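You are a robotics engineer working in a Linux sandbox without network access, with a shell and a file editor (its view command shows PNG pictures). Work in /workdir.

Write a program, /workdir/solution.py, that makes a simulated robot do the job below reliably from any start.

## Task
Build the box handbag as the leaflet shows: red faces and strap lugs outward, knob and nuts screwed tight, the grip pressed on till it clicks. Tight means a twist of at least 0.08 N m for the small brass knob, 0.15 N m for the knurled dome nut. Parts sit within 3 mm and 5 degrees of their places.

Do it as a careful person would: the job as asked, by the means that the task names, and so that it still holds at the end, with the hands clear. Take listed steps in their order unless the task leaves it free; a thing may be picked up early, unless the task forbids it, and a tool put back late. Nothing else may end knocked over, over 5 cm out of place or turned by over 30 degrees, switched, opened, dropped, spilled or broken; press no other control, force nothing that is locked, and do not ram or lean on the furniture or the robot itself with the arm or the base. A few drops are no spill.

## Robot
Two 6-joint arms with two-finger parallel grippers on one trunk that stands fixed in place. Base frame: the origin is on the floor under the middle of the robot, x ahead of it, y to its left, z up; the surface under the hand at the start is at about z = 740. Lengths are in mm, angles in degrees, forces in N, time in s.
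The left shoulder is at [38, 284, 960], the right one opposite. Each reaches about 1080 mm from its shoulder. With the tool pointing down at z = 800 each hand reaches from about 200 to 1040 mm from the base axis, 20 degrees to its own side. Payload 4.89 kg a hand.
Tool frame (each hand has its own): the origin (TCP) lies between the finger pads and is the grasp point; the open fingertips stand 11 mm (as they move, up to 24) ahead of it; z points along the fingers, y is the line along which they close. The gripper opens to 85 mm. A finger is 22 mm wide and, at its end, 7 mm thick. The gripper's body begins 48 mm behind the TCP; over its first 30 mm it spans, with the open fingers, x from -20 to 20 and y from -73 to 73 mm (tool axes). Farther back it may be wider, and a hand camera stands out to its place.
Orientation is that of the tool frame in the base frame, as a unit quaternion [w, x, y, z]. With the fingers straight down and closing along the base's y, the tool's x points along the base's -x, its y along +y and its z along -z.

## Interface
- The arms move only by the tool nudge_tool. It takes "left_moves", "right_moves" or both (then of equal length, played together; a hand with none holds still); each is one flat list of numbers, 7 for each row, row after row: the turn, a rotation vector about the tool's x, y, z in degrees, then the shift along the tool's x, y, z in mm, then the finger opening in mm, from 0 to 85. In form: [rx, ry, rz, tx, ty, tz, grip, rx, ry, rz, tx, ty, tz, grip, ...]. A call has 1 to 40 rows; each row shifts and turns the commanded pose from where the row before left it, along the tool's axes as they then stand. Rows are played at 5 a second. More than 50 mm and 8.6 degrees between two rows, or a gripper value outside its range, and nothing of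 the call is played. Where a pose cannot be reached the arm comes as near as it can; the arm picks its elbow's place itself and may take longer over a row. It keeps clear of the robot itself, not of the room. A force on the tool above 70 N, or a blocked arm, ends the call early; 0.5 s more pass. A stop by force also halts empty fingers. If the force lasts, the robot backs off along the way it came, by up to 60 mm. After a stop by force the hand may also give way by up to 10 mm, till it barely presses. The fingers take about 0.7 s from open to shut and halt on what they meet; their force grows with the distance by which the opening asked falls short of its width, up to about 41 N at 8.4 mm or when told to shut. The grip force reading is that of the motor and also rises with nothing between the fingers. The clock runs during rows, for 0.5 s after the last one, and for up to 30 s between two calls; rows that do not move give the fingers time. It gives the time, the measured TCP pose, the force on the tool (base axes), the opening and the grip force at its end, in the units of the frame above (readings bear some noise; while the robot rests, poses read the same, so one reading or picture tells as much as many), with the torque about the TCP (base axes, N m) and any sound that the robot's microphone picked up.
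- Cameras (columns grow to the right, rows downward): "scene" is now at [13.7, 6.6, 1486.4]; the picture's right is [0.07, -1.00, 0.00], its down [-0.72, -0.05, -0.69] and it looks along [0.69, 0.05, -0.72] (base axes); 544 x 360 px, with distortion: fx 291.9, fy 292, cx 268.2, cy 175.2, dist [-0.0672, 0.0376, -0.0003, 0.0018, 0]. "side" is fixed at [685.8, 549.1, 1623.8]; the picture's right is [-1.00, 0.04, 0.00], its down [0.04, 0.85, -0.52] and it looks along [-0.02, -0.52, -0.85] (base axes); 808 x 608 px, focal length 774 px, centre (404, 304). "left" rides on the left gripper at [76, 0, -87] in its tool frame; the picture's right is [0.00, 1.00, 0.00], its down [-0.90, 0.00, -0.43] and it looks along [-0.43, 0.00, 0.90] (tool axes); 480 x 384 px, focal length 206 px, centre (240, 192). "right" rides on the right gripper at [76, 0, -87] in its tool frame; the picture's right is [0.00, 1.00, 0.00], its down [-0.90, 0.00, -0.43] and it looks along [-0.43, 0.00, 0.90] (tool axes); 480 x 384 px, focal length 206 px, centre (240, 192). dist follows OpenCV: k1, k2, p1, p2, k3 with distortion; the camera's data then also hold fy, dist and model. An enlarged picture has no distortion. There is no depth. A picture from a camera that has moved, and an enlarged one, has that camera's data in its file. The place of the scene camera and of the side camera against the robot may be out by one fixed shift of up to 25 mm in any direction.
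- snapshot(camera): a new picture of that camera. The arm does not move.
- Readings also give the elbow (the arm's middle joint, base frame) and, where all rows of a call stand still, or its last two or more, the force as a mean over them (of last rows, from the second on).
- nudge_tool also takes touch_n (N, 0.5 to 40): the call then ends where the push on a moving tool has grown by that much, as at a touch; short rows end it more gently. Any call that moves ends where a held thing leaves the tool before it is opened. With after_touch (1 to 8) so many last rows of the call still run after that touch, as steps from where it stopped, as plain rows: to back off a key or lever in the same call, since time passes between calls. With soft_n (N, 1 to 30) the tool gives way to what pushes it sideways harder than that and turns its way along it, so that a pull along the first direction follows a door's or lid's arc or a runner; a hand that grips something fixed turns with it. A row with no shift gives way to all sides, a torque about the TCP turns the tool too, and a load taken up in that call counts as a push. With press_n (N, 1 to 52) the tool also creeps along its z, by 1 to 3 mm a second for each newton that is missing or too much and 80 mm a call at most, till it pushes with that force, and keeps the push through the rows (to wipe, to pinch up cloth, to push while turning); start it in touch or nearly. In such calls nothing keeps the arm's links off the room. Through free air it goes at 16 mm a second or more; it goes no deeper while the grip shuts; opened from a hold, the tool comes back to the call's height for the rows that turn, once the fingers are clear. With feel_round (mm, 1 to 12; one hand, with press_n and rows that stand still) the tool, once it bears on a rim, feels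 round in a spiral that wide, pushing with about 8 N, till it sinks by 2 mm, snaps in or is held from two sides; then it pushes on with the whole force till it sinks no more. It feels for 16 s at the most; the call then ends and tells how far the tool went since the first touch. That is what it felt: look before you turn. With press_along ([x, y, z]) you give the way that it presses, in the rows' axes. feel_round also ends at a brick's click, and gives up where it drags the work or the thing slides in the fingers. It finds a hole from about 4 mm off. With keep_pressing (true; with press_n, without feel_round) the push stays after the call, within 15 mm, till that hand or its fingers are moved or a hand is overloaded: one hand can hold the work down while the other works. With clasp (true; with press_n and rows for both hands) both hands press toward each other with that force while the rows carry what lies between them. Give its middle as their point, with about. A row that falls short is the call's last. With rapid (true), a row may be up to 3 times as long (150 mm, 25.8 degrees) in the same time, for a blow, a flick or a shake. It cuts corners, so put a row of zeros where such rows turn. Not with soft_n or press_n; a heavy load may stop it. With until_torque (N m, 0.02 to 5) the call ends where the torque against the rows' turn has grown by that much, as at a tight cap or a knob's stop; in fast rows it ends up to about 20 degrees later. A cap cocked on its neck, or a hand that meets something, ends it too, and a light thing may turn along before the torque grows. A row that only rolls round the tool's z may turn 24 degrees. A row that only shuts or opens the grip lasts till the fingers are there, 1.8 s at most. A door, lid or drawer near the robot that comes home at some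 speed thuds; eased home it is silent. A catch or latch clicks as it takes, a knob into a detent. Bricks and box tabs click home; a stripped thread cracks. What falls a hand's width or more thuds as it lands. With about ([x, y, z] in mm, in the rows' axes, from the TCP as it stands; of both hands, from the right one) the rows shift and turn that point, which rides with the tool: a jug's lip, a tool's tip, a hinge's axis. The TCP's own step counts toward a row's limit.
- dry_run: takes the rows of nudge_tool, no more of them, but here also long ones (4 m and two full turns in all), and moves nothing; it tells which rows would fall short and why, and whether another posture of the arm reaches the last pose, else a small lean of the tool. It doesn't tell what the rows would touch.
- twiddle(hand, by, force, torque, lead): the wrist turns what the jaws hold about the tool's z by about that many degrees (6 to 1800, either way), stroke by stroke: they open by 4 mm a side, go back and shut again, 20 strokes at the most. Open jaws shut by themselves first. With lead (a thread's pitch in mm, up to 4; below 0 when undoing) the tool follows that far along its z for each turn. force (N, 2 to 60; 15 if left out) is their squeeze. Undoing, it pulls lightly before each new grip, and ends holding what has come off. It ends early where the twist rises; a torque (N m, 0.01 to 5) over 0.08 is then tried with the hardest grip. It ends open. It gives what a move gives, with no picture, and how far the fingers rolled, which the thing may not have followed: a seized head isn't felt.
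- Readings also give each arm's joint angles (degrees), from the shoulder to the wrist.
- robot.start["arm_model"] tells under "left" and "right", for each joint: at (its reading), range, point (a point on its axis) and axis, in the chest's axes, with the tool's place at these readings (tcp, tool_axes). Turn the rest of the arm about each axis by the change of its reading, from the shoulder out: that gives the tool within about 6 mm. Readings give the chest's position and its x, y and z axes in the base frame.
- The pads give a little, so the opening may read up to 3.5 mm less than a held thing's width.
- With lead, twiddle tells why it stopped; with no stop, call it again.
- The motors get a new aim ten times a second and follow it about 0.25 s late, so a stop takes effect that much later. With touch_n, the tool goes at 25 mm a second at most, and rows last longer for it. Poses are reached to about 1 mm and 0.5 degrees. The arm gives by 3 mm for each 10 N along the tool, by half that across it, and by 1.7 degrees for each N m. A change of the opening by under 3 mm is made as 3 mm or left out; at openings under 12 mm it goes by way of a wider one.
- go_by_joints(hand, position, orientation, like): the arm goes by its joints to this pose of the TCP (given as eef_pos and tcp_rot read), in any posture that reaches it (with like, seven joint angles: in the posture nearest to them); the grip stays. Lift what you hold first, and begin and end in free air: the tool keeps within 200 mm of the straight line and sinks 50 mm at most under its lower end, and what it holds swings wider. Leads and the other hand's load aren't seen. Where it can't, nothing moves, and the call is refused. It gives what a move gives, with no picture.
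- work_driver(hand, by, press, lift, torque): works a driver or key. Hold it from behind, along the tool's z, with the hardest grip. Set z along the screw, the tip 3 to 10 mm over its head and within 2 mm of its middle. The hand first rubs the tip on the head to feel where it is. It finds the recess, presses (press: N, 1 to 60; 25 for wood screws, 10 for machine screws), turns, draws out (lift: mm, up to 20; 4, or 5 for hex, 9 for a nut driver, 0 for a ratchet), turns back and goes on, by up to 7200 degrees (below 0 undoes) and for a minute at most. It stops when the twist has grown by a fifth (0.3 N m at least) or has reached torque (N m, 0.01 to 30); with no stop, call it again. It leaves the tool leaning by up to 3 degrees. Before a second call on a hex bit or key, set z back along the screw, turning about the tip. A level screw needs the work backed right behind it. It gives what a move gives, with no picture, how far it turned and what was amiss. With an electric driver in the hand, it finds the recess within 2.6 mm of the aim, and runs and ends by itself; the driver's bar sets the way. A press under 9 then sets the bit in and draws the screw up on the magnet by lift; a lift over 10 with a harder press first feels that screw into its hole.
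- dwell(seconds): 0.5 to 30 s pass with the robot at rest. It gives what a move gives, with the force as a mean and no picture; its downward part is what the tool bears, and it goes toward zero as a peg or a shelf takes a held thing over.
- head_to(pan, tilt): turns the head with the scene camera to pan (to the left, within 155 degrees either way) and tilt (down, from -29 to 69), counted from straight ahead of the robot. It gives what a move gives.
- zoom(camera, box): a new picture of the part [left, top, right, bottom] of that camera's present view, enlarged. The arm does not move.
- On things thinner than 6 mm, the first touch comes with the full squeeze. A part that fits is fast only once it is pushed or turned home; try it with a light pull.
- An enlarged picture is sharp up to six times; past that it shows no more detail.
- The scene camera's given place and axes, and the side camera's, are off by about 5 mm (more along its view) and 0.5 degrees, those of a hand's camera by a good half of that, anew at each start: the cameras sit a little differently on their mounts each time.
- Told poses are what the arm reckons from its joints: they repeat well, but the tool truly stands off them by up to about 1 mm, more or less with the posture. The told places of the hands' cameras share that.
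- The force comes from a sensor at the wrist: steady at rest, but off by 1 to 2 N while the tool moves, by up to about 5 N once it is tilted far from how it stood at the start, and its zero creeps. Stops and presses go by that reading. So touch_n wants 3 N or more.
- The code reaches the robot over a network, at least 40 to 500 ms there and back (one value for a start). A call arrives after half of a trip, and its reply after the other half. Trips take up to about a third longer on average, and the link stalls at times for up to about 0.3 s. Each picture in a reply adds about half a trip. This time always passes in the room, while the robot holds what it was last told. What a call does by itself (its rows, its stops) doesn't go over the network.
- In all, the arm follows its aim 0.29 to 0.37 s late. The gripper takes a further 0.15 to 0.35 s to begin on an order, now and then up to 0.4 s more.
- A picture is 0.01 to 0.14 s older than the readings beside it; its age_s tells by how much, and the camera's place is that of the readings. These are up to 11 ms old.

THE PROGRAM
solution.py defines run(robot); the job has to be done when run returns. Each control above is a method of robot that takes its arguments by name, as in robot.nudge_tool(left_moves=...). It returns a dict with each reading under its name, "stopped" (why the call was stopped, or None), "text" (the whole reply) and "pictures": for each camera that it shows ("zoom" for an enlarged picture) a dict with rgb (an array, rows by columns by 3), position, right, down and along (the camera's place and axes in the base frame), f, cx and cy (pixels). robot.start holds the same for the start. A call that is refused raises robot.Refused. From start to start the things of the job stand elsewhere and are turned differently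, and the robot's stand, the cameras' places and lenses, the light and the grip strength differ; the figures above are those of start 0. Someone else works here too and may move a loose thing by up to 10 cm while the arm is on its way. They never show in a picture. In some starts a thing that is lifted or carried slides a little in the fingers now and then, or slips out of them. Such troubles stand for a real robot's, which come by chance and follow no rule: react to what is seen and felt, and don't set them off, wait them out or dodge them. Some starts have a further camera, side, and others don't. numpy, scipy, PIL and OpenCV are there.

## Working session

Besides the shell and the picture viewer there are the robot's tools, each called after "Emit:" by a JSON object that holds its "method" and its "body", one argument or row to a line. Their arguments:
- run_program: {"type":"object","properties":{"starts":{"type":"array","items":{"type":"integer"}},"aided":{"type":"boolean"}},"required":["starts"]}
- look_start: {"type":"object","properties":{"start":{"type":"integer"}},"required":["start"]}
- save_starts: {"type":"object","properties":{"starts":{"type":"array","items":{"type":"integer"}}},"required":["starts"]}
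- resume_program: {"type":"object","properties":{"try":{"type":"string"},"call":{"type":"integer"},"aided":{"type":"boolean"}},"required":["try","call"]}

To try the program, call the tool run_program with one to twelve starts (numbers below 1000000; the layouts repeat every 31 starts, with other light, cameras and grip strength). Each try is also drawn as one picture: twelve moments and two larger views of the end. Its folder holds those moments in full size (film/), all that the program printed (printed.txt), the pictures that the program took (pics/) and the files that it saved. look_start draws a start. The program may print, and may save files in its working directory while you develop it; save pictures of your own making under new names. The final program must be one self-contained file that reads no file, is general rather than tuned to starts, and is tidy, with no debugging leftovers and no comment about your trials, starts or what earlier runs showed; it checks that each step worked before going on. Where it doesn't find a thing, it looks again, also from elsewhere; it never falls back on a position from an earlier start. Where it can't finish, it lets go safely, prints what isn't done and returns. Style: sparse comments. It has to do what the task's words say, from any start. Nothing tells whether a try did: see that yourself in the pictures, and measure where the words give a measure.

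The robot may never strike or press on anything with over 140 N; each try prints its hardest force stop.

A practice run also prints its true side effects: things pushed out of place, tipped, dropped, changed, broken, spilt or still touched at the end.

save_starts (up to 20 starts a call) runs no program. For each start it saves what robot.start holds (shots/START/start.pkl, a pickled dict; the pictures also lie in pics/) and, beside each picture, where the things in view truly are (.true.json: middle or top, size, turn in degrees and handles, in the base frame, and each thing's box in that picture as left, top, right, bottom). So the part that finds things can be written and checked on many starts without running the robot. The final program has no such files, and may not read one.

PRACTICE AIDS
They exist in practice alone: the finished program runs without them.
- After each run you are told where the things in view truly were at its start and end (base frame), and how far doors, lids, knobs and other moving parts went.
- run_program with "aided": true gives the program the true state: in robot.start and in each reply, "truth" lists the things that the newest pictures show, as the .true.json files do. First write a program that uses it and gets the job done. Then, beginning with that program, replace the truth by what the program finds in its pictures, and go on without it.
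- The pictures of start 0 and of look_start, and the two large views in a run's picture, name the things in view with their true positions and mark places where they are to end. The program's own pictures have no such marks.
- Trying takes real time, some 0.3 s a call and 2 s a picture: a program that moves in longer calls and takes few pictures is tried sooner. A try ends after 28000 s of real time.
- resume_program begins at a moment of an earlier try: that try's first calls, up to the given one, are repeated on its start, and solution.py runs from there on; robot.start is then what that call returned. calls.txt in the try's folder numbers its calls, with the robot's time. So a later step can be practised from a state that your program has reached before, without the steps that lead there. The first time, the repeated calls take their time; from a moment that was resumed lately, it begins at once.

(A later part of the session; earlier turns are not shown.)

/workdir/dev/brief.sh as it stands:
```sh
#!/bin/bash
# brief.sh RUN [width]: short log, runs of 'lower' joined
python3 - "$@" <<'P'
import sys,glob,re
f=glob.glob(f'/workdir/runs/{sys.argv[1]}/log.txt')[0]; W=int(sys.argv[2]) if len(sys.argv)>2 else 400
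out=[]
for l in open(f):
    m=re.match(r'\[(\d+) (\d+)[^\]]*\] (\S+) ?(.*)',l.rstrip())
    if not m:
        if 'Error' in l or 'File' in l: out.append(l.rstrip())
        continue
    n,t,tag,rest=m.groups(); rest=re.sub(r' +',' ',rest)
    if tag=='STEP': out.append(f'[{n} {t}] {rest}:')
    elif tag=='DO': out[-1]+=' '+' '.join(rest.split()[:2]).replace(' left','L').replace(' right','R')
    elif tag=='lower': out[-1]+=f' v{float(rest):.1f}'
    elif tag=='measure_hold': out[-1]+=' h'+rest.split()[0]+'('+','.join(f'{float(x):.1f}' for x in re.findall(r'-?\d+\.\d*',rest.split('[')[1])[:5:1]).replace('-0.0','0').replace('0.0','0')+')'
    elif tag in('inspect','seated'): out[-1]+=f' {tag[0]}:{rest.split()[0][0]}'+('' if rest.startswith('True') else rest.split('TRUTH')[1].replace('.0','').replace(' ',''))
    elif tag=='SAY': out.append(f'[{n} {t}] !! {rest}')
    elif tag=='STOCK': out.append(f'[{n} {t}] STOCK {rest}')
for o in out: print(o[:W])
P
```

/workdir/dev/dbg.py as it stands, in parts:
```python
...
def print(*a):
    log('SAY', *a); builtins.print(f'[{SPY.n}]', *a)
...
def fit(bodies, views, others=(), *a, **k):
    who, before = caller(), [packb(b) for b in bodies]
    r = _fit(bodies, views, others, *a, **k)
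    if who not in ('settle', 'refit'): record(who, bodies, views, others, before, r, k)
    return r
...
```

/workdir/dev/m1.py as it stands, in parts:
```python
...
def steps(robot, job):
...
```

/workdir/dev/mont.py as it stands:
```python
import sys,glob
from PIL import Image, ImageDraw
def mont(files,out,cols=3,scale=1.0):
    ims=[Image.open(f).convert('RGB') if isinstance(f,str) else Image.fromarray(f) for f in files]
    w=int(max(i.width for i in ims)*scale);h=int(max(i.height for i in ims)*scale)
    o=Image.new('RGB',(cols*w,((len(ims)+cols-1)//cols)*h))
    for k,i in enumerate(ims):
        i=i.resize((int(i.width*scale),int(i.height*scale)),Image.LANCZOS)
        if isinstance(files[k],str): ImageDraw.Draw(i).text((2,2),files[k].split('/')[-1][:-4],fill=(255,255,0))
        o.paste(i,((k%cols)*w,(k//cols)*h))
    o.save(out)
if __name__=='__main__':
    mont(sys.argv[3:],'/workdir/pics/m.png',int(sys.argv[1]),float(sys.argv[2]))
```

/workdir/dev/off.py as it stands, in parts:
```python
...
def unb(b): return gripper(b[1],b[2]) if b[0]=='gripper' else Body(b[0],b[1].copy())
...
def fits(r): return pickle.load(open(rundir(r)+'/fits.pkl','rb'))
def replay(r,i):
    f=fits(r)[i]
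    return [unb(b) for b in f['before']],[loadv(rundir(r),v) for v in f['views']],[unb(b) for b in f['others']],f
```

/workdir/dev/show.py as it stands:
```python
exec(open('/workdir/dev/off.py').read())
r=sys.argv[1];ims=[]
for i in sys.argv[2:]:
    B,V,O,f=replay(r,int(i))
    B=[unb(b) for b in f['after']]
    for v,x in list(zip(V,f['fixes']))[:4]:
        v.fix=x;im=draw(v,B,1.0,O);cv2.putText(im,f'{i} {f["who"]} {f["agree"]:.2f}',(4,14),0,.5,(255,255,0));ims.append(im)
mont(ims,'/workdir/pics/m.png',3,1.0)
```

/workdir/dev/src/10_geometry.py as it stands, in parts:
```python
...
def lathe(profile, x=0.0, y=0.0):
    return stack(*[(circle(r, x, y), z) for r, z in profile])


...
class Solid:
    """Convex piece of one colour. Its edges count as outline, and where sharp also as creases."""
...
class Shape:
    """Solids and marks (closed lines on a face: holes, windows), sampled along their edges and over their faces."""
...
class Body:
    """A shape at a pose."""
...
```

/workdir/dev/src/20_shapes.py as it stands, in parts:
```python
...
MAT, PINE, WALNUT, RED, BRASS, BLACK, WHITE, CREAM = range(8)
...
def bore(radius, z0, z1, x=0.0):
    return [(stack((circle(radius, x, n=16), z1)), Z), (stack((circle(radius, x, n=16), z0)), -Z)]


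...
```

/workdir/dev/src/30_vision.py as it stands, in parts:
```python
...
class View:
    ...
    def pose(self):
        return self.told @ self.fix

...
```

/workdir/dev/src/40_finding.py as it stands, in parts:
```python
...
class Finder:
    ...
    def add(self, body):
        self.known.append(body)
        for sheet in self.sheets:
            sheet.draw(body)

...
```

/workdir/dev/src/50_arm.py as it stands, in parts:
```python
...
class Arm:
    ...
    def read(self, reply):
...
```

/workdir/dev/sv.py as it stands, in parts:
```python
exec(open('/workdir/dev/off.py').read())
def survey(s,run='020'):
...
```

```bash
cd /workdir; dev/brief.sh 021_start8 330; for s in 2 5 10 16; do dev/brief.sh 021_start$s 330 | grep -v "badge:" | grep -v "^.\{0,12\}STOCK FIT9"; done; sed -n '/^\[13[0-7] /p' runs/021_start6/log.txt | cut -c1-300
```

```text
[81 108] STOCK FIT9 840s missing [] badge[696,300,787]t2 divider[745,300,783]t0 pocket[796,300,787]t2 handle[624,-210,779]t0 rim[845,-235,753]t7 top[698,-201,758]t0 end[616,246,790]t0 end[808,34,790]t0 grip[569,50,757]t0 lug[599,-31,759]t0 lug[600,131,759]t0 nut[513,11,759]t0 nut[528,-66,759]t0 knob[659,129,757]t0 collar[680,409
[81 108] end: takeL i:T h0.76(-0.4,-0.1,0.4,-0.3,0.3) mountL h0.75(-0.4,0,0.4,-0.3,0.3) v-0.1 s:T
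[106 163] end: takeL i:T h0.75(0,0.2,0,0.4,-0.2) mountL h0.73(0,0.2,0,0.3,-0.2) v0.2 s:T
[132 225] divider: takeL i:T h0.69(1.6,0.1,-0.2,0,-0.2) mountL h0.85(0.5,0.4,-0.2,0,-0.2) v0.2 s:T
[158 277] badge: takeL i:F[([695,300,787],-90,2)]
[163 287] badge: takeL i:F[([695,300,787],-90,2)]
[168 299] badge: takeL i:F[([695,300,787],-90,2)]
[173 310] badge: takeL i:F[([695,300,787],-90,2)]
[178 321] badge: takeL i:F[([695,300,787],-90,2)]
[183 332] badge: takeL i:F[([695,300,787],-90,2)]
[188 344] badge: takeL i:F[([695,300,787],-90,2)]
[193 355] badge: takeL i:F[([695,300,787],-90,2)]
[198 366] badge: takeL i:F[([695,300,787],-90,2)]
[203 377] badge: takeL i:F[([695,300,787],-90,2)]
[208 388] badge: takeL i:T h0.86(1.5,-0.1,-0.3,0,-0.3) mountL h0.81(1.2,-0.5,-0.3,0,-0.3) v0.2 s:T
[234 440] pocket: takeL i:T h0.82(1.6,0,0,0,0.2)
[244 461] !! the pocket slipped out of the fingers
[244 461] survey:
[282 508] STOCK FIT138 17s missing [] handle[624,-210,779]t0 rim[845,-235,753]t8 top[698,-200,758]t0 grip[569,50,757]t0 lug[599,-31,759]t0 lug[599,131,759]t0 nut[513,11,759]t0 nut[528,-66,759]t0 knob[659,129,757]t0 collar[679,409,754]t0 collar[528,-188,754]t0 pocket[797,300,787]t2
[282 508] pocket: takeL i:T h0.85(1.4,0.1,0.4,0,0.4) mountL h0.89(0.8,-0.1,1.0,-1.3,0.4) v77.0 v77.0 v77.0 h0.87(0.9,-0.1,1.0,-1.3,0.4) v-0.5 s:T
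[325 614] rim: takeR i:T h0.78(0.7,-0.3,0,-0.4,0.2) mountR
[337 648] !! the rim slipped out of the fingers
[337 648] survey:
[376 700] STOCK FIT166 4s missing [] handle[624,-210,779]t0 rim[676,51,986]t0 top[698,-200,758]t0 grip[570,48,757]t0 lug[600,-31,759]t0 lug[599,131,759]t0 nut[513,11,759]t0 nut[528,-66,759]t0 knob[659,129,757]t0 collar[680,409,754]t0 collar[528,-188,754]t0
[376 700] rim: takeL
[380 717] !! the rim is not where it was
[380 717] survey:
[418 764] STOCK FIT169 12s missing [] handle[624,-210,779]t0 top[698,-201,758]t0 grip[571,48,757]t0 lug[599,-31,759]t0 lug[599,131,759]t0 nut[513,11,759]t0 nut[528,-66,759]t0 knob[659,129,757]t0 collar[680,409,754]t0 collar[528,-188,754]t0 rim[621,38,762]t11
[418 764] rim: takeL i:T h0.75(1.5,-0.2,0.9,-0.6,0.2) mountL h0.79(1.4,-0.5,0.9,-1.2,0.2) v18.1 v20.9 v18.4 v18.1 v18.2 v0.7 s:T
[457 858] top: takeR i:T h0.88(-0.2,0,0.3,0,0) mountR h0.85(0.2,0,0.3,0,0) v-1.3 s:T
[481 913] knob: takeL i:T h0.66(2.2,0,-0.1,0,-0.2) put_downL
[493 946] !! the knob slipped out of the fingers
[493 946] survey:
[531 995] STOCK FIT206 2s missing [] handle[624,-210,779]t0 grip[570,48,757]t0 lug[599,-31,759]t0 lug[599,131,759]t0 nut[513,11,759]t0 nut[528,-66,759]t0 knob[603,187,788]t7 collar[680,409,754]t0 collar[528,-188,754]t0
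[531 995] knob: takeL
[535 1012] !! the knob is not where it was
[535 1012] survey:
[573 1062] STOCK FIT213 8s missing [] handle[624,-210,779]t0 grip[570,48,757]t0 lug[599,-31,759]t0 lug[599,131,759]t0 nut[513,11,759]t0 nut[528,-66,759]t0 collar[680,409,754]t0 collar[528,-188,754]t0 knob[640,147,757]t0
[573 1062] knob: takeL i:T h0.0(0.1,0,0.4,0,-0.5) mountL h0.79(0.2,0,1.9,-0.1,-2.6) v2.3
[596 1267] !! row 1 steps farther than a row can; nothing moved
[597 1273] !! Not done: knob, lug, lug, collar, collar, handle, nut, nut, grip
[81 144] end: takeL i:T h0.83(0.8,-0.1,0.2,-0.3,0.1) mountL h0.78(1.0,-0.1,0.2,-0.3,0.1) v0.3 s:T
[106 224] end: takeL i:T h0.78(0.1,-0.2,0.2,-0.5,-0.1) mountL h0.74(0.2,-0.2,0.2,-0.3,-0.1) v-0.2 s:T
[132 276] divider: takeL i:T h0.93(0.6,-0.2,0.5,0,-0.4) mountL h0.72(0.2,0.6,0.5,0,-0.4) v77.0 v-0.2 s:T
[231 476] !! gave up on the badge
[232 481] !! Not done: badge, pocket, rim, top, knob, lug, lug, collar, collar, handle, nut, nut, grip
[81 100] end: takeR i:T h0.84(-0.4,0,0.7,0.4,0.5) mountR h0.74(-0.4,0,0.7,0.2,0.5) v-0.1 s:T
[107 229] end: takeL i:T h0.81(2.0,-1.5,0.3,-0.7,0.1) mountL h0.71(2.1,-1.4,0.3,-0.7,0.1) v116.6 v116.8 v117.0 v116.5 v116.4 v105.7 v105.8 v105.8 h0.74(1.9,-1.3,0.3,-0.4,0.1) v116.7 v116.7 v116.5 v-0.1 s:T
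[162 347] divider: takeL i:T h0.88(0.4,-1.4,0.1,0,0.1) mountL h0.79(2.4,-1.8,0.1,0,0.1) v1.8 s:T
[258 549] !! gave up on the badge
[259 555] !! Not done: badge, pocket, rim, top, knob, lug, lug, collar, collar, handle, nut, nut, grip
[82 92] end: takeL i:T h0.81(-1.8,-0.6,0.2,-0.5,0.1) mountL h0.79(-1.7,-0.7,0.2,-0.4,0.1) v105.7 v105.4 v105.5 v0.1 s:T
[113 171] end: takeL i:T h0.84(-2.5,-0.3,0.5,0.5,0) mountL h0.73(-2.5,-0.3,0.5,0.4,0) v116.6 v116.5 v-0.0 s:T
[142 223] divider: takeL i:T h0.9(-0.7,-0.5,0.4,0,0) mountL h0.72(-1.3,0.1,0.4,0,0) v0.2 s:T
[238 383] !! gave up on the badge
[239 388] !! Not done: badge, pocket, rim, top, knob, lug, lug, collar, collar, handle, nut, nut, grip
[78 124] end: takeL i:T h0.84(-1.6,-0.2,0,0.5,0.2) mountL h0.77(-1.4,-0.3,0,0.3,0.2) v0.1 s:T
[104 212] end: takeL i:T h0.68(-1.2,-0.4,0.2,0.1,-0.1) put_downL
[118 255] end: takeL i:T h0.77(-0.4,-0.6,-0.1,-0.1,-0.1) put_downL
[132 289] end: takeL i:T h0.72(0.3,-0.6,-0.5,-0.7,0.3)
[141 306] !! the end slipped out of the fingers
[141 306] survey:
[179 350] STOCK FIT45 14s missing [] badge[748,250,787]t1 divider[796,250,783]t0 pocket[848,250,787]t2 handle[613,-296,779]t0 rim[896,-97,753]t12 top[726,-305,758]t0 grip[645,13,757]t0 lug[651,-81,759]t0 lug[651,81,759]t0 nut[873,-228,759]t0 nut[674,285,758]t0 knob[608,-83,757]t0 collar[564,-48,754]t0 collar[549,-86,745]t0 end[6
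[179 350] end: takeL i:T h0.72(0.3,-0.3,0.7,0.1,0.2) mountL h0.77(0.2,-0.3,0.7,0.3,0.2) v105.6 v105.7 v105.7 v105.6 v0.1 s:T
[212 438] divider: takeL i:T h0.9(0,-0.5,0.3,0,-0.1) mountL h0.72(-0.7,-0.1,0.3,0,-0.1) v0.2 s:T
[308 648] !! gave up on the badge
[309 654] !! Not done: badge, pocket, rim, top, knob, lug, lug, collar, collar, handle, nut, nut, grip
[130 233]   nudge l 3  [620.6, -12.2, 854.7] F [0.0, 0.3, -0.5] T [-0.06, 0.0, 0.01] w 28.1 j 26.5 
[131 235]   nudge l 6  [620.3, -12.6, 914.7] F [-0.1, -0.2, -0.9] T [0.01, -0.02, 0.01] w 28.1 j 26.6 
[132 237]   nudge l 5  [659.0, -99.8, 940.2] F [-0.3, 0.5, -0.6] T [-0.1, -0.03, 0.02] w 28.1 j 31.2 
[134 237] FIT24 verify tips 0.71 moved [-0.47 -0.38  0.   -0.    0.   -0.01] mid [ 619.4  -100.22  880.5 ] tilt 0
[136 237] FIT25 from_afar base 0.89 moved [-0. -0.  0.  0. -0. -0.] mid [ 619.4  -100.22  816.5 ] tilt 0
[136 237] FIT26 seated end 0.86 moved [ 0.37  0.4   0.82 -0.02 -0.03 -0.05] mid [619.78 -11.73 806.82] tilt 0
[136 237] FIT27 seated end 0.86 moved [ 0.36  0.38 -3.13 -0.01 -0.04 -0.05] mid [619.77 -11.74 806.87] tilt 0
[136 237] FIT28 seated end 0.86 moved [ 0.35  0.37 -7.04 -0.02 -0.02 -0.04] mid [619.76 -11.75 806.96] tilt 0
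[136 237] seated True TRUTH [([733.0, 181.0, 790.0], 164.0, 0), ([620.0, -13.0, 806.0], 90.0, 0)]
[136 237] FIT29 verify end 0.78 moved [ 0.6   0.81  0.   -0.   -0.   -0.28] mid [620.01 -11.32 806.  ] tilt 0
[136 237] FIT30 verify end 0.78 moved [ 0.01  0.01  0.    0.   -0.   -0.01] mid [620.01 -11.31 806.  ] tilt 0
[136 237] STEP end
[136 237] DO take left end [  0.  14.   2.  35.  35. -85.] 36
[137 247]   nudge l 14  [717.0, 287.7, 862.2] F [0.4, 2.2, 1.6] T [-0.17, -0.01, 0.06] w 36.0 j 45.7 the left forearm leant on something, up to 63 N stops so far: 1 stopped in row 13 (left hand): the arm was blocked (forearm on something outside); the commanded pose is now the measured one
[137 247] SAY the left hand was stopped on its way
[137 247] STEP survey
```

```bash
cd /workdir; cat dev/src/20_shapes.py
```

```text
# ---------------------------------------------------------------- the kit
# Parts have their origin on their underside and x along the bag, as they sit in it.

MAT, PINE, WALNUT, RED, BRASS, BLACK, WHITE, CREAM = range(8)
TABLE_Z, BOARD_THICKNESS = 740.0, 9.0
ROD_X, ROD_TOP = 88.0, 133.0
RACK_X, RACK_YS = 250.0, (25.0, -25.0, -75.0)
ROUND, SCREWED, PANELS = ('collar', 'knob', 'nut'), ('knob', 'nut'), ('divider', 'badge', 'pocket')
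REVERSIBLE, FASTENED = ('divider', 'rim', 'top', 'handle', 'grip'), ('knob', 'nut', 'grip')


def bore(radius, z0, z1, x=0.0):
    return [(stack((circle(radius, x, n=16), z1)), Z), (stack((circle(radius, x, n=16), z0)), -Z)]


def seam(length, width, face):
    """Both edges of a rectangle of stitches, in the xy plane of the frame `face`."""
    return [(apply(face, stack((outline(length + d, width + d), 0))), face[:3, 2]) for d in (-1.1, 1.1)]


def block(length, width, height, x, y):
    side, top = outline(length, width, 0, x, y), outline(length - 1, width - 1, 0, x, y)
    return Solid(stack((side, 0), (side, height - 1), (top, height - 0.2)), PINE, creases=False)


def fittings_shape():
    """The jig, the rack and the rests on the board."""
    solids = []
    for s in (-1, 1):
        solids += [block(140, 13, 12, 0, 37 * s), block(13, 40, 12, 106 * s, 0), block(8, 64, 8, -250 + 80 * s, -70),
                   block(8, 20, 8, 70 * s, 120), block(8, 20, 8, 90 * s, 120)]
        solids += [block(19, 9.5, 17, RACK_X + 52 * s, y + d) for y in RACK_YS for d in (-7.3, 7.3)]
    return Shape(solids, step=4)


def board_shape():
    """The origin lies under the middle of the bag."""
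    plate = Solid(prism(outline(760, 330, y=45), -BOARD_THICKNESS, 0), MAT, creases=False)
    label = Solid(box((-362, -280), (180, 199), (-1, 0.1)), WHITE, seen=False)
    return Shape([plate, label] + shape_of('fittings').solids, [(stack((outline(752, 322, y=45), 0)), Z)], step=4)


def base_shape():
    step = stack((outline(155.2, 56), 16), (outline(155.2, 56), 20), (outline(152.4, 53.2), 21.4))
    return Shape([Solid(slab(196, 58, 4, 16.4, 2), WALNUT, seen=False), Solid(step, WALNUT, seen=False)]
                 + [Solid(lathe([(2.95, 16), (2.95, ROD_TOP - 2)], x), BRASS, creases=False) for x in (-ROD_X, ROD_X)], step=2)


def tips_shape():
    """The ends of the two rods: the sharpest marks of where the bag stands."""
    cone = [(3, ROD_TOP - 3), (3, ROD_TOP - 1.7), (2, ROD_TOP)]
    return Shape([Solid(lathe(cone, x), BRASS, creases=False) for x in (-ROD_X, ROD_X)],
                 [(stack((circle(2, x), ROD_TOP)), Z) for x in (-ROD_X, ROD_X)], step=0.5, weight=12)


def end_shape():
    solids = [Solid(prism(outline(15.3, 58, 2, 2.15), 0, 82), WALNUT), Solid(box((9.8, 10.2), (-22, 22), (6.4, 75.6)), RED)]
    for width, y in ((5.5, -26.25), (16, -10.5), (16, 10.5), (5.5, 26.25)):
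        rib, tip = outline(4.5, width, 0, -7.75, y), outline(2.9, width - 1.6, 0, -7.75, y)
        solids.append(Solid(stack((rib, 0), (rib, 80), (tip, 82)), WALNUT))
    return Shape(solids, bore(3.5, 0, 82) + seam(62, 38, frame((10.2, 0, 41), (0, 90, 0))))


def divider_shape():
    return Shape([Solid(box((-82, 82), (-2, 2), (0, 68)), CREAM)], step=2)


def panel_shape(patch, colour):
    """Its red face, with the seam and the badge or pocket, looks along y."""
    def upright(shape, y, z):
        return np.c_[shape[:, 0], np.full(len(shape), y), shape[:, 1] + z]

    shape, z = patch
    return Shape([Solid(box((-82, 82), (-2, 2), (0, 76)), RED),
                  Solid(box((-81.5, 81.5), (-2.05, -2), (0.5, 75.5)), CREAM, seen=False),
                  Solid(np.vstack([upright(shape, y, z) for y in (2, 2.4)]), colour, seen=False)],
                 [(upright(shape, 2.45, z), Y)] + seam(144, 64, frame((0, 2, 38), (-90, 0, 0))), step=2)


def badge_shape():
    return panel_shape((circle(1) * (16.5, 11.5), 51), BRASS)


def pocket_shape():
    return panel_shape((outline(72, 40), 33), RED)


def rim_shape():
    window = outline(132.5, 34)
    marks = [(stack((window, 8)), Z), (stack((window, 0)), -Z)] + bore(3.5, 0, 8, -ROD_X) + bore(3.5, 0, 8, ROD_X)
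    return Shape([Solid(prism(outline(196, 58, 3), 0, 8), WALNUT)], marks, [prism(window, -1, 9)], step=2)


def top_shape():
    return Shape([Solid(slab(144, 46, 5, 11, 1.5), RED, creases=False),
                  Solid(prism(outline(131, 32.5), 0, 5), CREAM, seen=False),
                  Solid(lathe([(2.5, 11), (2.5, 16.6), (1.65, 18)]), BRASS, creases=False)],
                 [(stack((circle(1.65), 18)), Z)] + seam(137, 38.2, frame((0, 0, 11))), step=1)


def lug_shape():
    slot = outline(9.2, 14, 0, 20.5)
    return Shape([Solid(prism(outline(38.7, 22, 4, 10.65), 0, 4), WHITE)],
                 [(stack((slot, 4)), Z), (stack((slot, 0)), -Z)] + bore(3.5, 0, 4),
                 [prism(slot, -1, 5), prism(circle(3.5), -1, 5)], step=1)


def handle_shape():
    path = [(48.3, 4)] + [(32.3 + 16 * np.cos(t), 40.3 + 16 * np.sin(t)) for t in np.linspace(0, np.pi / 2, 4)]
    solids, marks = [Solid(tube((-32.3, 0, 56.3), (32.3, 0, 56.3), 3.9), BRASS, creases=False)], []
    for s in (-1, 1):
        solids += [Solid(tube((s * a[0], 0, a[1]), (s * b[0], 0, b[1]), 3.9), BRASS, creases=False)
                   for a, b in zip(path, path[1:])]
        solids.append(Solid(prism(outline(55.4, 20, 5, s * 70.3), 0, 4), BRASS))
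        marks += bore(3.7, 0, 4, s * ROD_X)
    return Shape(solids, marks)


def grip_shape():
    back = stack((outline(56, 18, 2), 11.3), (outline(56, 18, 2), 14), (outline(55, 17, 1.5), 15.4), (outline(52, 14, 0.5), 16))
    lips = [stack((outline(56, 2.5, y=y), 0), (outline(56, 4.75, y=y), 0.8), (outline(56, 4.75, y=y), 11.3))
            for y in (-6.6, 6.6)]
    return Shape([Solid(p, BLACK, creases=False) for p in [back] + lips], [(stack((outline(51, 1), 16)), Z)], step=1)


def nut_shape():
    dome = [(2 + 8.4 * np.cos(t), 11 + 8 * np.sin(t)) for t in np.linspace(0, np.pi / 2, 6)]
    return Shape([Solid(lathe([(10.4, 0)] + dome), BRASS, creases=False)], bore(3.5, 0, 19)[1:], step=1)


def knob_shape():
    return Shape([Solid(lathe([(8.9, 0), (8.9, 12), (6.1, 16)]), BRASS)], bore(2.5, 0, 16)[1:], step=1)


def collar_shape():
    return Shape([Solid(lathe([(7.8, 0), (8.6, 0.8), (8.6, 9.2), (7.8, 10)]), BLACK, creases=False)], bore(3.5, 1, 9), step=1)


def table_shape():
    """The table, in the board's frame."""
    return Shape([Solid(box((-660, 660), (-500, 250), (-60, -BOARD_THICKNESS)), PINE, seen=False)], step=20)


def leaflet_shape():
    """The leaflet's card, leaning back along x from its lower edge."""
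    return Shape([Solid(apply(frame(turn=(0, 30, 0)), box((0, 2), (-212, 212), (0, 305))), WHITE),
                  Solid(box((3, 200), (-212, 212), (0, 2)), WHITE, seen=False)], step=8)


def link_shape():
    ball = [(62 * np.cos(t), 62 * np.sin(t)) for t in np.radians((-70, -25, 25, 70))]
    return Shape([Solid(stack(*[(circle(r, n=8), z) for r, z in ball]), WHITE, seen=False)])


@lru_cache(None)
def shape_of(kind):
    return globals()[kind + '_shape']()


def fingertip(opening):
    """How far the fingertips stand ahead of the TCP."""
    return np.sqrt(60 ** 2 - (opening / 2 - 5) ** 2) - 35.6


@lru_cache(None)
def gripper_shape(opening):
    half, tip = opening / 2, fingertip(opening)
    pieces = [box((-20, 20), (-38, 38), (-80, -48)), prism(circle(39, n=12), -230, -72),
              box((35, 97), (-16, 16), (-125, -92)), box((-62, -35), (-16, 16), (-125, -80))]
    for s in (-1, 1):
        pieces += [np.vstack([box((-11, 11), (s * half, s * (half + 7.5)), (tip,)),
                              box((-11, 11), (s * half, s * (half + 14)), (tip - 38,))]),
                   np.vstack([box((-14, 14), (s * (half + 1), s * (half + 18)), (tip - 36,)),
                              box((-20, 20), (s * (half + 1), s * (half + 32)), (tip - 46,)),
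                              box((-20, 20), (s * 8, s * min(half + 54, 74)), (-80, -92))])]
    return Shape([Solid(p, BLACK, seen=False) for p in pieces])


def gripper(pose, opening):
    return Body('gripper', pose, gripper_shape(int(round(opening))))
```

```bash
cd /workdir; export OMP_NUM_THREADS=1 OPENBLAS_NUM_THREADS=1; grep -E "FIT.*measure_hold (collar|nut)" runs/021_start0/log.txt | cut -c1-140; grep -E "FIT.*measure_hold knob" runs/021_start8/log.txt | cut -c1-140
```

```text
[473 1026] FIT240 measure_hold collar 0.37 moved [-0.17  0.02 -0.    0.   -0.   -0.  ] mid [904.53  81.81 744.83] tilt 0
[478 1033] FIT244 measure_hold collar 0.42 moved [-1.07  0.29 -0.   -0.   -0.   -0.  ] mid [781.18  45.53 908.74] tilt 0
[518 1106] FIT258 measure_hold collar 0.49 moved [-0.39 -0.19 -0.    0.   -0.   -0.  ] mid [ 548.32 -167.94  745.06] tilt 0
[523 1113] FIT262 measure_hold collar 0.55 moved [ 0.48  0.08 -0.   -0.   -0.   -0.  ] mid [769.56 -42.1  908.33] tilt 0
[553 1161] FIT266 measure_hold collar 0.81 moved [-0.02 -0.   -0.   -0.    0.    0.  ] mid [769.2  -41.25 908.98] tilt 0
[606 1268] FIT294 measure_hold nut 0.68 moved [-0.56  0.2  -0.    0.    0.    0.  ] mid [700.45 255.23 758.18] tilt 0
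[697 1404] FIT310 measure_hold nut 0.73 moved [-0.79  0.29 -0.    0.    0.    0.  ] mid [595.51 143.21 758.03] tilt 0
[744 1474] FIT319 measure_hold nut 0.69 moved [-0.59  0.46 -0.   -0.    0.   -0.  ] mid [593.66 145.31 758.08] tilt 0
[749 1484] FIT323 measure_hold nut 0.67 moved [ 0.05 -0.11 -0.    0.    0.    0.  ] mid [723.5   90.29 912.91] tilt 0
[810 1756] FIT337 measure_hold nut 0.8 moved [-0.08  0.36  0.   -0.   -0.    0.  ] mid [680.1  275.61 759.01] tilt 90
[824 1786] FIT345 measure_hold nut 0.57 moved [ 0.3   0.32 -0.   -0.   -0.    0.  ] mid [670.23 270.54 758.96] tilt 90
[838 1818] FIT353 measure_hold nut 0.73 moved [-1.21  0.18 -0.    0.    0.    0.  ] mid [670.24 272.31 758.06] tilt 0
[843 1830] FIT357 measure_hold nut 0.76 moved [ 0.02  0.03 -0.    0.    0.   -0.  ] mid [723.65 -85.45 912.39] tilt 0
[491 942] FIT204 measure_hold knob 0.66 moved [ 1.33 -0.    0.   -0.   -0.   -0.  ] mid [659.06 130.27 757.11] tilt 0
[581 1094] FIT220 measure_hold knob 0.0 moved [ 0.  0. -0.  0.  0. -0.] mid [639.16 149.47 756.99] tilt 0
[586 1104] FIT224 measure_hold knob 0.74 moved [ 0.8  -0.04  0.   -0.   -0.    0.  ] mid [762.87  37.72 897.09] tilt 0
```

```bash
cd /workdir; export OMP_NUM_THREADS=1 OPENBLAS_NUM_THREADS=1; python3 dev/show.py 021_start0/ 2>/dev/null; python3 dev/show.py 021_start0 240 244 245 262 323 324; python3 -c "
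from PIL import Image; print(Image.open('/workdir/pics/m.png').size)"
```

```text
(1632, 1536)
```

View /workdir/pics/m.png

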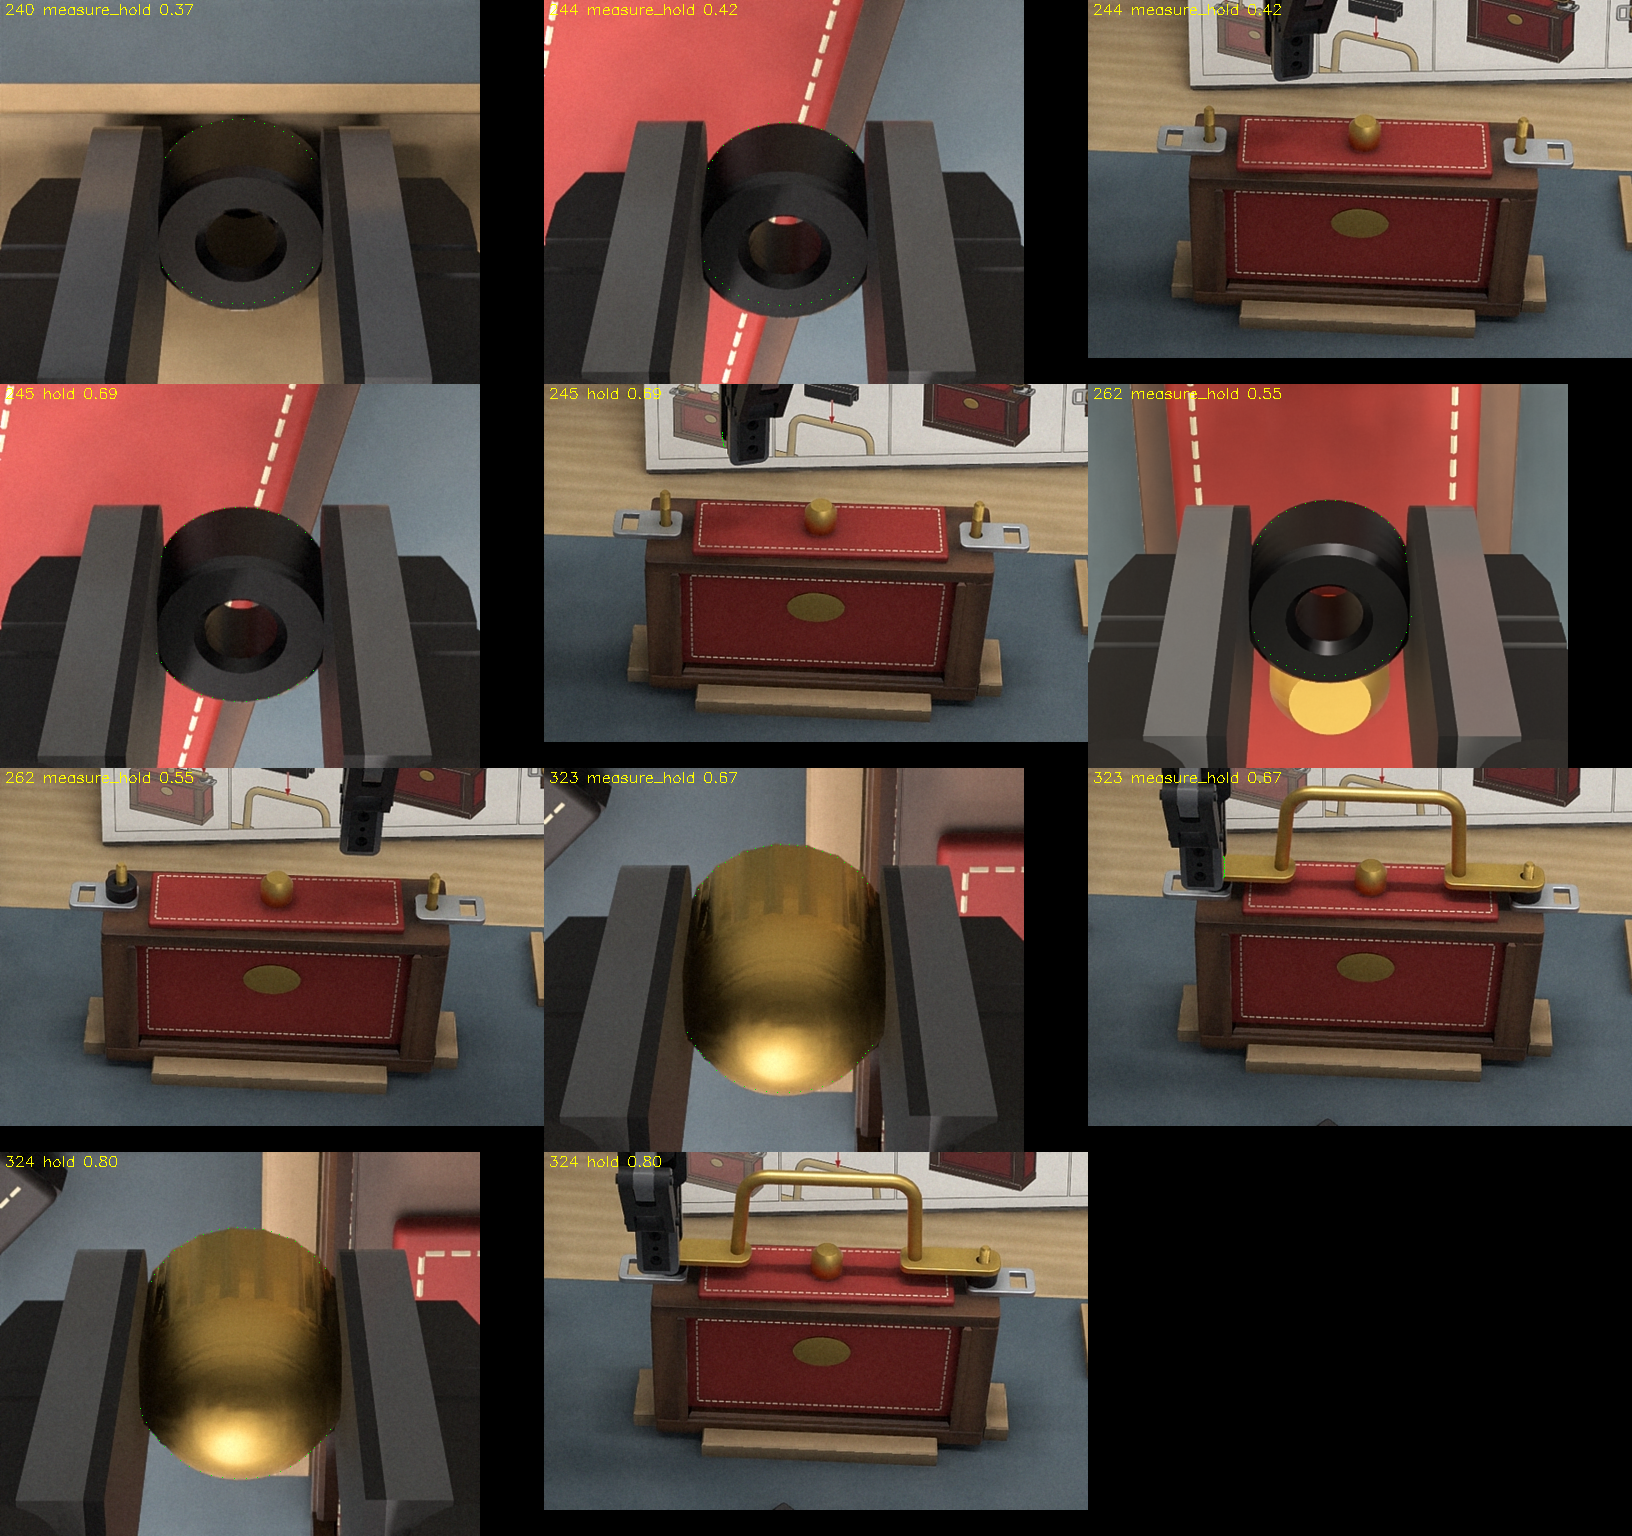

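```bash
cd /workdir; export OMP_NUM_THREADS=1 OPENBLAS_NUM_THREADS=1; cat dev/src/10_geometry.py; python3 - <<'E'
import json,glob
seen={}
for f in glob.glob('shots/*/pics/*true.json')[:40]:
    for t in json.load(open(f)) if isinstance(json.load(open(f)),list) else json.load(open(f)).get('things',[]):
        seen.setdefault(t['name'],set()).add(tuple(t['size']))
for k,v in seen.items(): print(k,list(v)[:3])
E
```

```text
"""Builds the box handbag: finds each part by fitting its shape to pictures, then sets it in by sight and touch."""
import itertools
from functools import lru_cache, partial, reduce

import cv2
import numpy as np
from scipy.spatial import ConvexHull
from scipy.spatial.transform import Rotation

X, Y, Z = np.eye(3)


# ---------------------------------------------------------------- geometry

def unit(v):
    return v / np.linalg.norm(v, axis=-1, keepdims=True)


def frame(at=(0, 0, 0), turn=(0, 0, 0)):
    """Rigid transform from a place and a rotation vector in degrees."""
    T = np.eye(4)
    T[:3, :3] = Rotation.from_rotvec(np.array(turn, float), degrees=True).as_matrix()
    T[:3, 3] = at
    return T


def inv(T):
    U = np.eye(4)
    U[:3, :3] = T[:3, :3].T
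    U[:3, 3] = -T[:3, :3].T @ T[:3, 3]
    return U


def apply(T, points):
    return np.asarray(points, float) @ T[:3, :3].T + T[:3, 3]


def raised(T, height):
    return frame((0, 0, height)) @ T


def turn_of(T):
    return Rotation.from_matrix(T[:3, :3]).as_rotvec(degrees=True)


def rigid(T):
    """The same pose without rounding errors in its axes."""
    return frame(T[:3, 3], turn_of(T))


def gap(A, B):
    """Distance and angle between two poses."""
    return np.linalg.norm(A[:3, 3] - B[:3, 3]), np.linalg.norm(turn_of(inv(A) @ B))


def tipped(T, start, end, about):
    """Pose T turned about a point so that the direction `start` comes to lie along `end`."""
    axis = np.cross(start, end) if angle(start, end) < 179.9 else np.cross(start, np.eye(3)[np.abs(start).argmin()])
    return frame(about, axis / (np.linalg.norm(axis) + 1e-12) * angle(start, end)) @ frame(-np.asarray(about)) @ T


def angle(a, b):
    return np.degrees(np.arccos(np.clip(unit(a) @ unit(b), -1, 1)))


def outline(length, width, radius=0.0, x=0.0, y=0.0):
    """Rectangle with rounded corners."""
    arc = np.linspace(0, np.pi / 2, 5 if radius else 1)
    corners = [(1, 1), (-1, 1), (-1, -1), (1, -1)]
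    return np.array([(x + a * (length / 2 - radius) + radius * np.cos(t + k * np.pi / 2),
                      y + b * (width / 2 - radius) + radius * np.sin(t + k * np.pi / 2))
                     for k, (a, b) in enumerate(corners) for t in arc])


def circle(radius, x=0.0, y=0.0, n=24):
    t = np.arange(n) * 2 * np.pi / n
    return np.c_[x + radius * np.cos(t), y + radius * np.sin(t)]


def stack(*layers):
    """Points of outlines, each given with its height."""
    return np.vstack([np.c_[shape, np.full(len(shape), z)] for shape, z in layers])


def prism(shape, z0, z1):
    return stack((shape, z0), (shape, z1))


def slab(length, width, z0, z1, radius):
    """Plate with all edges rounded."""
    insets = radius * np.array([(0, 1), (0.3, 0.3), (0.9, 0)])
    return stack(*[(outline(length - 2 * a, width - 2 * a, radius - a), z) for a, b in insets for z in (z0 + b, z1 - b)])


def box(xs, ys, zs):
    return np.array(list(itertools.product(xs, ys, zs)), float)


def lathe(profile, x=0.0, y=0.0):
    return stack(*[(circle(r, x, y), z) for r, z in profile])


def tube(a, b, radius):
    a, b = np.array(a, float), np.array(b, float)
    ring = circle(radius, n=16) @ np.array([Y, np.cross(unit(b - a), Y)])
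    return np.vstack([a + ring, b + ring])


class Solid:
    """Convex piece of one colour. Its edges count as outline, and where sharp also as creases."""

    def __init__(self, points, colour, creases=True, seen=True):
        hull = ConvexHull(points)
        self.points, self.colour = points[hull.vertices], colour
        _, first, face = np.unique(hull.equations.round(4) + 0.0, axis=0, return_index=True, return_inverse=True)
        self.planes = hull.equations[first]
        self.triangles, self.normals = points[hull.simplices], hull.equations[:, :3]
        self.edges, self.seen = [], seen
        for i, neighbours in enumerate(hull.neighbors):
            for k, j in enumerate(neighbours):
                if i < j and face[i] != face[j]:
                    a, b = points[np.delete(hull.simplices[i], k)]
                    m, n = self.normals[i], self.normals[j]
                    self.edges.append((a, b, m, n, creases and m @ n < 0.75))

    def depth(self, points):
        """Roughly the distance of points from the solid; below zero inside it."""
        return (points @ self.planes[:, :3].T + self.planes[:, 3]).max(axis=1)

    def hit(self, eye, points, grow=0.0):
        """At what share of the way from the eye to each point a ray enters the solid; infinite if it passes by."""
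        start = self.planes[:, :3] @ eye + self.planes[:, 3] - grow
        slope = (points - eye) @ self.planes[:, :3].T
        t = -start / np.where(np.abs(slope) < 1e-9, 1e-9, slope)
        enter = np.where(slope < 0, t, 0).max(axis=-1, initial=0)
        leave = np.where(slope >= 0, t, np.inf).min(axis=-1)
        return np.where((enter < leave) & (start > 0).any(), enter, np.inf)


class Shape:
    """Solids and marks (closed lines on a face: holes, windows), sampled along their edges and over their faces."""

    def __init__(self, solids, marks=(), holes=(), step=1.5, weight=1.0):
        self.solids = solids
        self.corners = np.vstack([s.points for s in solids])
        low, high = self.corners.min(axis=0), self.corners.max(axis=0)
        self.middle, self.size = (low + high) / 2, high - low
        self.radius = np.linalg.norm(self.corners - self.middle, axis=1).max()
        self.bounds = np.array([[s.points.min(axis=0) for s in solids], [s.points.max(axis=0) for s in solids]])
        edges = [edge + (i,) for i, s in enumerate(solids) if s.seen for edge in s.edges]
        for line, normal in marks:
            edges += [(a, b, normal, normal, True, -1) for a, b in zip(line, np.roll(line, 1, axis=0))]
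        rows = [np.zeros((0, 15))]
        for a, b, m, n, sharp, owner in edges:
            length = np.linalg.norm(b - a)
            count = max(1, round(length / step))
            t = (np.arange(count)[:, None] + 0.5) / count
            rest = np.r_[(b - a) / length, m, n, sharp, length / count, owner]
            rows.append(np.c_[a + t * (b - a), np.tile(rest, (count, 1))])
        rows = np.vstack(rows)
        rows = rows[self._exposed(rows[:, :3], np.where(rows[:, 14] < 0, np.nan, rows[:, 14]))]
        self.edge, self.tangent, self.left, self.right = np.split(rows[:, :12], 4, axis=1)
        self.sharp, self.length = rows[:, 12] > 0, rows[:, 13] * weight
        self._sample_faces(holes)
        wires = np.vstack([np.linspace(a, b, 2 + int(np.linalg.norm(b - a) / 3)) for s in solids for a, b, *_ in s.edges])
        self.wires = wires[np.unique((wires / 2).round(), axis=0, return_index=True)[1]]

    def _exposed(self, points, owner):
        free = np.ones(len(points), bool)
        for i, solid in enumerate(self.solids):
            free &= (owner == i) | np.isnan(owner) | (solid.depth(points) > 0.1)
        return free

    def _sample_faces(self, holes, count=900):
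        random = np.random.default_rng(0)
        triangles = np.vstack([s.triangles for s in self.solids])
        owner = np.concatenate([[i] * len(s.triangles) for i, s in enumerate(self.solids)])
        area = np.linalg.norm(np.cross(triangles[:, 1] - triangles[:, 0], triangles[:, 2] - triangles[:, 0]), axis=1)
        pick = random.choice(len(area), count, p=area / area.sum())
        points = np.einsum('nk,nkd->nd', random.dirichlet([1, 1, 1], count), triangles[pick])
        normals = np.vstack([s.normals for s in self.solids])[pick]
        keep = self._exposed(points + 0.12 * normals, owner[pick])
        for hole in holes:
            keep &= Solid(hole, None, seen=False).depth(points) > 0.5
        self.face, self.normal = points[keep], normals[keep]
        self.colour = np.array([self.solids[i].colour for i in owner[pick][keep]])


class Body:
    """A shape at a pose."""

    def __init__(self, kind, pose, shape=None):
        self.kind, self.pose = kind, pose
        self.shape = shape or shape_of(kind)

    @property
    def middle(self):
        return apply(self.pose, self.shape.middle)

    def hides(self, eye, points, grow):
        back = inv(self.pose)
        eye, points = apply(back, eye), apply(back, points)
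        hidden, ray = np.zeros(len(points), bool), points - eye
        low, high = self.shape.bounds - eye + np.array([-1, 1])[:, None, None] * max(grow, 0)
        a, b = low[..., None] / (ray.T + 1e-9), high[..., None] / (ray.T + 1e-9)
        near = np.maximum(np.minimum(a, b).max(axis=1), 0) < np.minimum(np.maximum(a, b).min(axis=1), 1)
        for k in np.flatnonzero(near.any(axis=1)):
            hidden[near[k]] |= self.shape.solids[k].hit(eye, points[near[k]], grow) < 1
        return hidden

    @property
    def corners(self):
        return apply(self.pose, self.shape.corners)

    def at(self, pose):
        return Body(self.kind, pose, self.shape)

    def distance(self, points, enough=30.0):
        """Roughly the least distance from any of the points to the body, if it is under `enough`."""
        points = apply(inv(self.pose), points)
        points = points[(np.abs(points - self.shape.middle) - self.shape.size / 2).max(axis=1) < enough]
        return min(s.depth(points).min(initial=enough) for s in self.shape.solids) if len(points) else enough


def clearance(bodies, others, enough=30.0):
    """Roughly the least gap between two sets of bodies, if it is under `enough`; below zero where they overlap."""
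    for a in bodies:
        wires = apply(a.pose, a.shape.wires)
        for b in others:
            if np.linalg.norm(a.middle - b.middle) < a.shape.radius + b.shape.radius + enough:
                enough = b.distance(wires, enough)
                if b.shape.radius < 200:
                    enough = a.distance(apply(b.pose, b.shape.wires), enough)
            if enough < -2:
                return enough
    return enough


walnut bag end [(20.0, 58.0, 82.0)]
badge leather panel [(164.0, 6.0, 76.0)]
cream divider [(164.0, 4.0, 68.0)]
pocket leather panel [(164.0, 6.0, 76.0)]
walnut bag rim [(196.0, 58.0, 8.0)]
leather bag top [(144.0, 46.0, 18.0)]
strap lug [(39.0, 22.0, 4.0)]
black collar [(18.0, 17.0, 10.0)]
brass bag handle [(196.0, 20.0, 61.0)]
small brass knob [(18.0, 17.0, 16.0)]
black leather grip [(56.0, 18.0, 16.0)]
knurled dome nut [(21.0, 20.0, 19.0)]
```

```bash
cd /workdir; export OMP_NUM_THREADS=1 OPENBLAS_NUM_THREADS=1; cat > dev/prof.py <<'E'
exec(open('/workdir/dev/off.py').read())
def cases(kind, runs):
    out=[]
    for r in runs:
        F=fits(r); seen=set()
        for i,f in enumerate(F):
            if f['who'] in('measure_hold','inspect') and f['after'][0][0]==kind and (f['who'],f['n']) not in seen:
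                seen.add((f['who'],f['n']))
                B,V,O,_=replay(r,i); V=[v for v in V if v.camera!='scene']
                out.append((f['who'],unb(f['after'][0]),V,O,V[-1].hands[0].pose))
    return out
def score(C,shape,show=False):
    s=[]
    for who,b,V,O,ax in C:
        t=Body(b.kind,b.pose.copy(),shape)
        s.append(fit([t],V,[],reaches=(1,.5,.3,.2,.15),spread=(2,2,.3,0,0,0),axes=ax if who!='inspect' else None))
    if show: print(np.round(s,2))
    return np.mean(s)
def scan(C,make,p,steps):
    best=score(C,make(p),True);print(best,p)
    for k in (1,.5):
        for _ in range(2):
            for i in range(len(p)):
                for d in (1,-1):
                    while True:
                        q=list(p);q[i]=round(q[i]+d*k*steps[i],3);s=score(C,make(q))
                        if s>best+.002: best,p=s,q
                        else: break
            print(round(best,3),p,flush=True)
    score(C,make(p),True);return p
kind=sys.argv[1]
C=cases(kind,['021_start0','021_start3','021_start8'])
print(len(C),[c[0][0] for c in C])
if kind=='collar':
    scan(C,lambda p:Shape([Solid(lathe([(p[0]-p[1],0),(p[0],p[1]),(p[0],p[2]-p[1]),(p[0]-p[1],p[2])]),BLACK,creases=False)],bore(p[3],0,p[2]),step=1),[8.9,.8,10,4.6],[.2,.3,.3,.3])
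if kind=='nut':
    scan(C,lambda p:Shape([Solid(lathe([(p[0],0)]+[(p[1]+(p[0]-p[1])*np.cos(t),p[2]+(p[3]-p[2])*np.sin(t)) for t in np.linspace(0,np.pi/2,6)]),BRASS,creases=False)],bore(3.5,0,19)[1:],step=1),[10.4,2,11,19],[.2,1,1,.4])
if kind=='knob':
    scan(C,lambda p:Shape([Solid(lathe([(p[0],0),(p[0],p[1]),(p[2],p[3])]),BRASS)],bore(2.5,0,16)[1:],step=1),[8.9,12,6.1,16],[.2,.6,.3,.3])
E
(python3 dev/prof.py collar > /tmp/c.txt 2>&1 &) ; python3 dev/prof.py nut; python3 dev/prof.py knob; cat /tmp/c.txt; grep -E "w (1[5-9]|2[01])\.[0-9]" runs/021_start0/log.txt | awk '{for(i=1;i<=NF;i++) if($i=="w") print $1,$(i+1)}' | sed -n '1,400p' | awk 'NR%12==0' | tr '\n' ' '
```

```text
23 ['i', 'm', 'i', 'i', 'm', 'i', 'm', 'm', 'i', 'm', 'i', 'm', 'i', 'm', 'm', 'i', 'm', 'i', 'm', 'm', 'i', 'm', 'm']
[0.54 0.64 0.07 0.53 0.62 0.5  0.58 0.64 0.55 0.7  0.6  0.39 0.47 0.62 0.68 0.57 0.32 0.6  0.65 0.58 0.59 0.68 0.63]
0.5548802055055817 [10.4, 2, 11, 19]
0.617 [10.6, 1, 11, 19]
0.617 [10.6, 1, 11, 19]
0.619 [10.6, 0.5, 11, 19]
0.619 [10.6, 0.5, 11, 19]
[0.61 0.68 0.07 0.63 0.67 0.72 0.65 0.7  0.63 0.72 0.76 0.47 0.72 0.68 0.7  0.63 0.66 0.64 0.6  0.51 0.68 0.63 0.52]
14 ['i', 'm', 'm', 'i', 'm', 'i', 'm', 'm', 'i', 'm', 'i', 'i', 'm', 'm']
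[0.72 0.62 0.57 0.76 0.61 0.72 0.62 0.61 0.55 0.35 0.04 0.72 0.69 0.64]
0.5879057727893081 [8.9, 12, 6.1, 16]
0.596 [9.1, 12, 6.1, 16]
0.596 [9.1, 12, 6.1, 16]
0.611 [9.0, 12, 6.1, 16]
0.611 [9.0, 12, 6.1, 16]
[0.78 0.66 0.62 0.75 0.62 0.71 0.66 0.61 0.57 0.38 0.04 0.76 0.7  0.69]
18 ['i', 'm', 'm', 'i', 'm', 'm', 'm', 'i', 'm', 'm', 'i', 'm', 'i', 'm', 'i', 'i', 'm', 'm']
[0.69 0.6  0.53 0.66 0.72 0.71 0.49 0.69 0.69 0.73 0.82 0.65 0.62 0.45 0.64 0.64 0.58 0.61]
0.6387379950088236 [8.9, 0.8, 10, 4.6]
0.684 [9.1, 0.8, 10, 4.6]
0.684 [9.1, 0.8, 10, 4.6]
0.684 [9.1, 0.8, 10, 4.6]
0.684 [9.1, 0.8, 10, 4.6]
[0.65 0.73 0.56 0.71 0.8  0.82 0.4  0.74 0.82 0.77 0.7  0.66 0.51 0.62 0.64 0.69 0.74 0.73]
[115 20.0 [127 20.0 [142 20.0 [154 20.0 [179 20.0 [226 20.0 [271 20.0 [479 17.2 [491 17.2 [519 18.0 [534 18.0 [546 18.0 [561 18.0 [607 20.8 [812 20.8 [845 20.8 [913 18.0 [1033 18.0 
```

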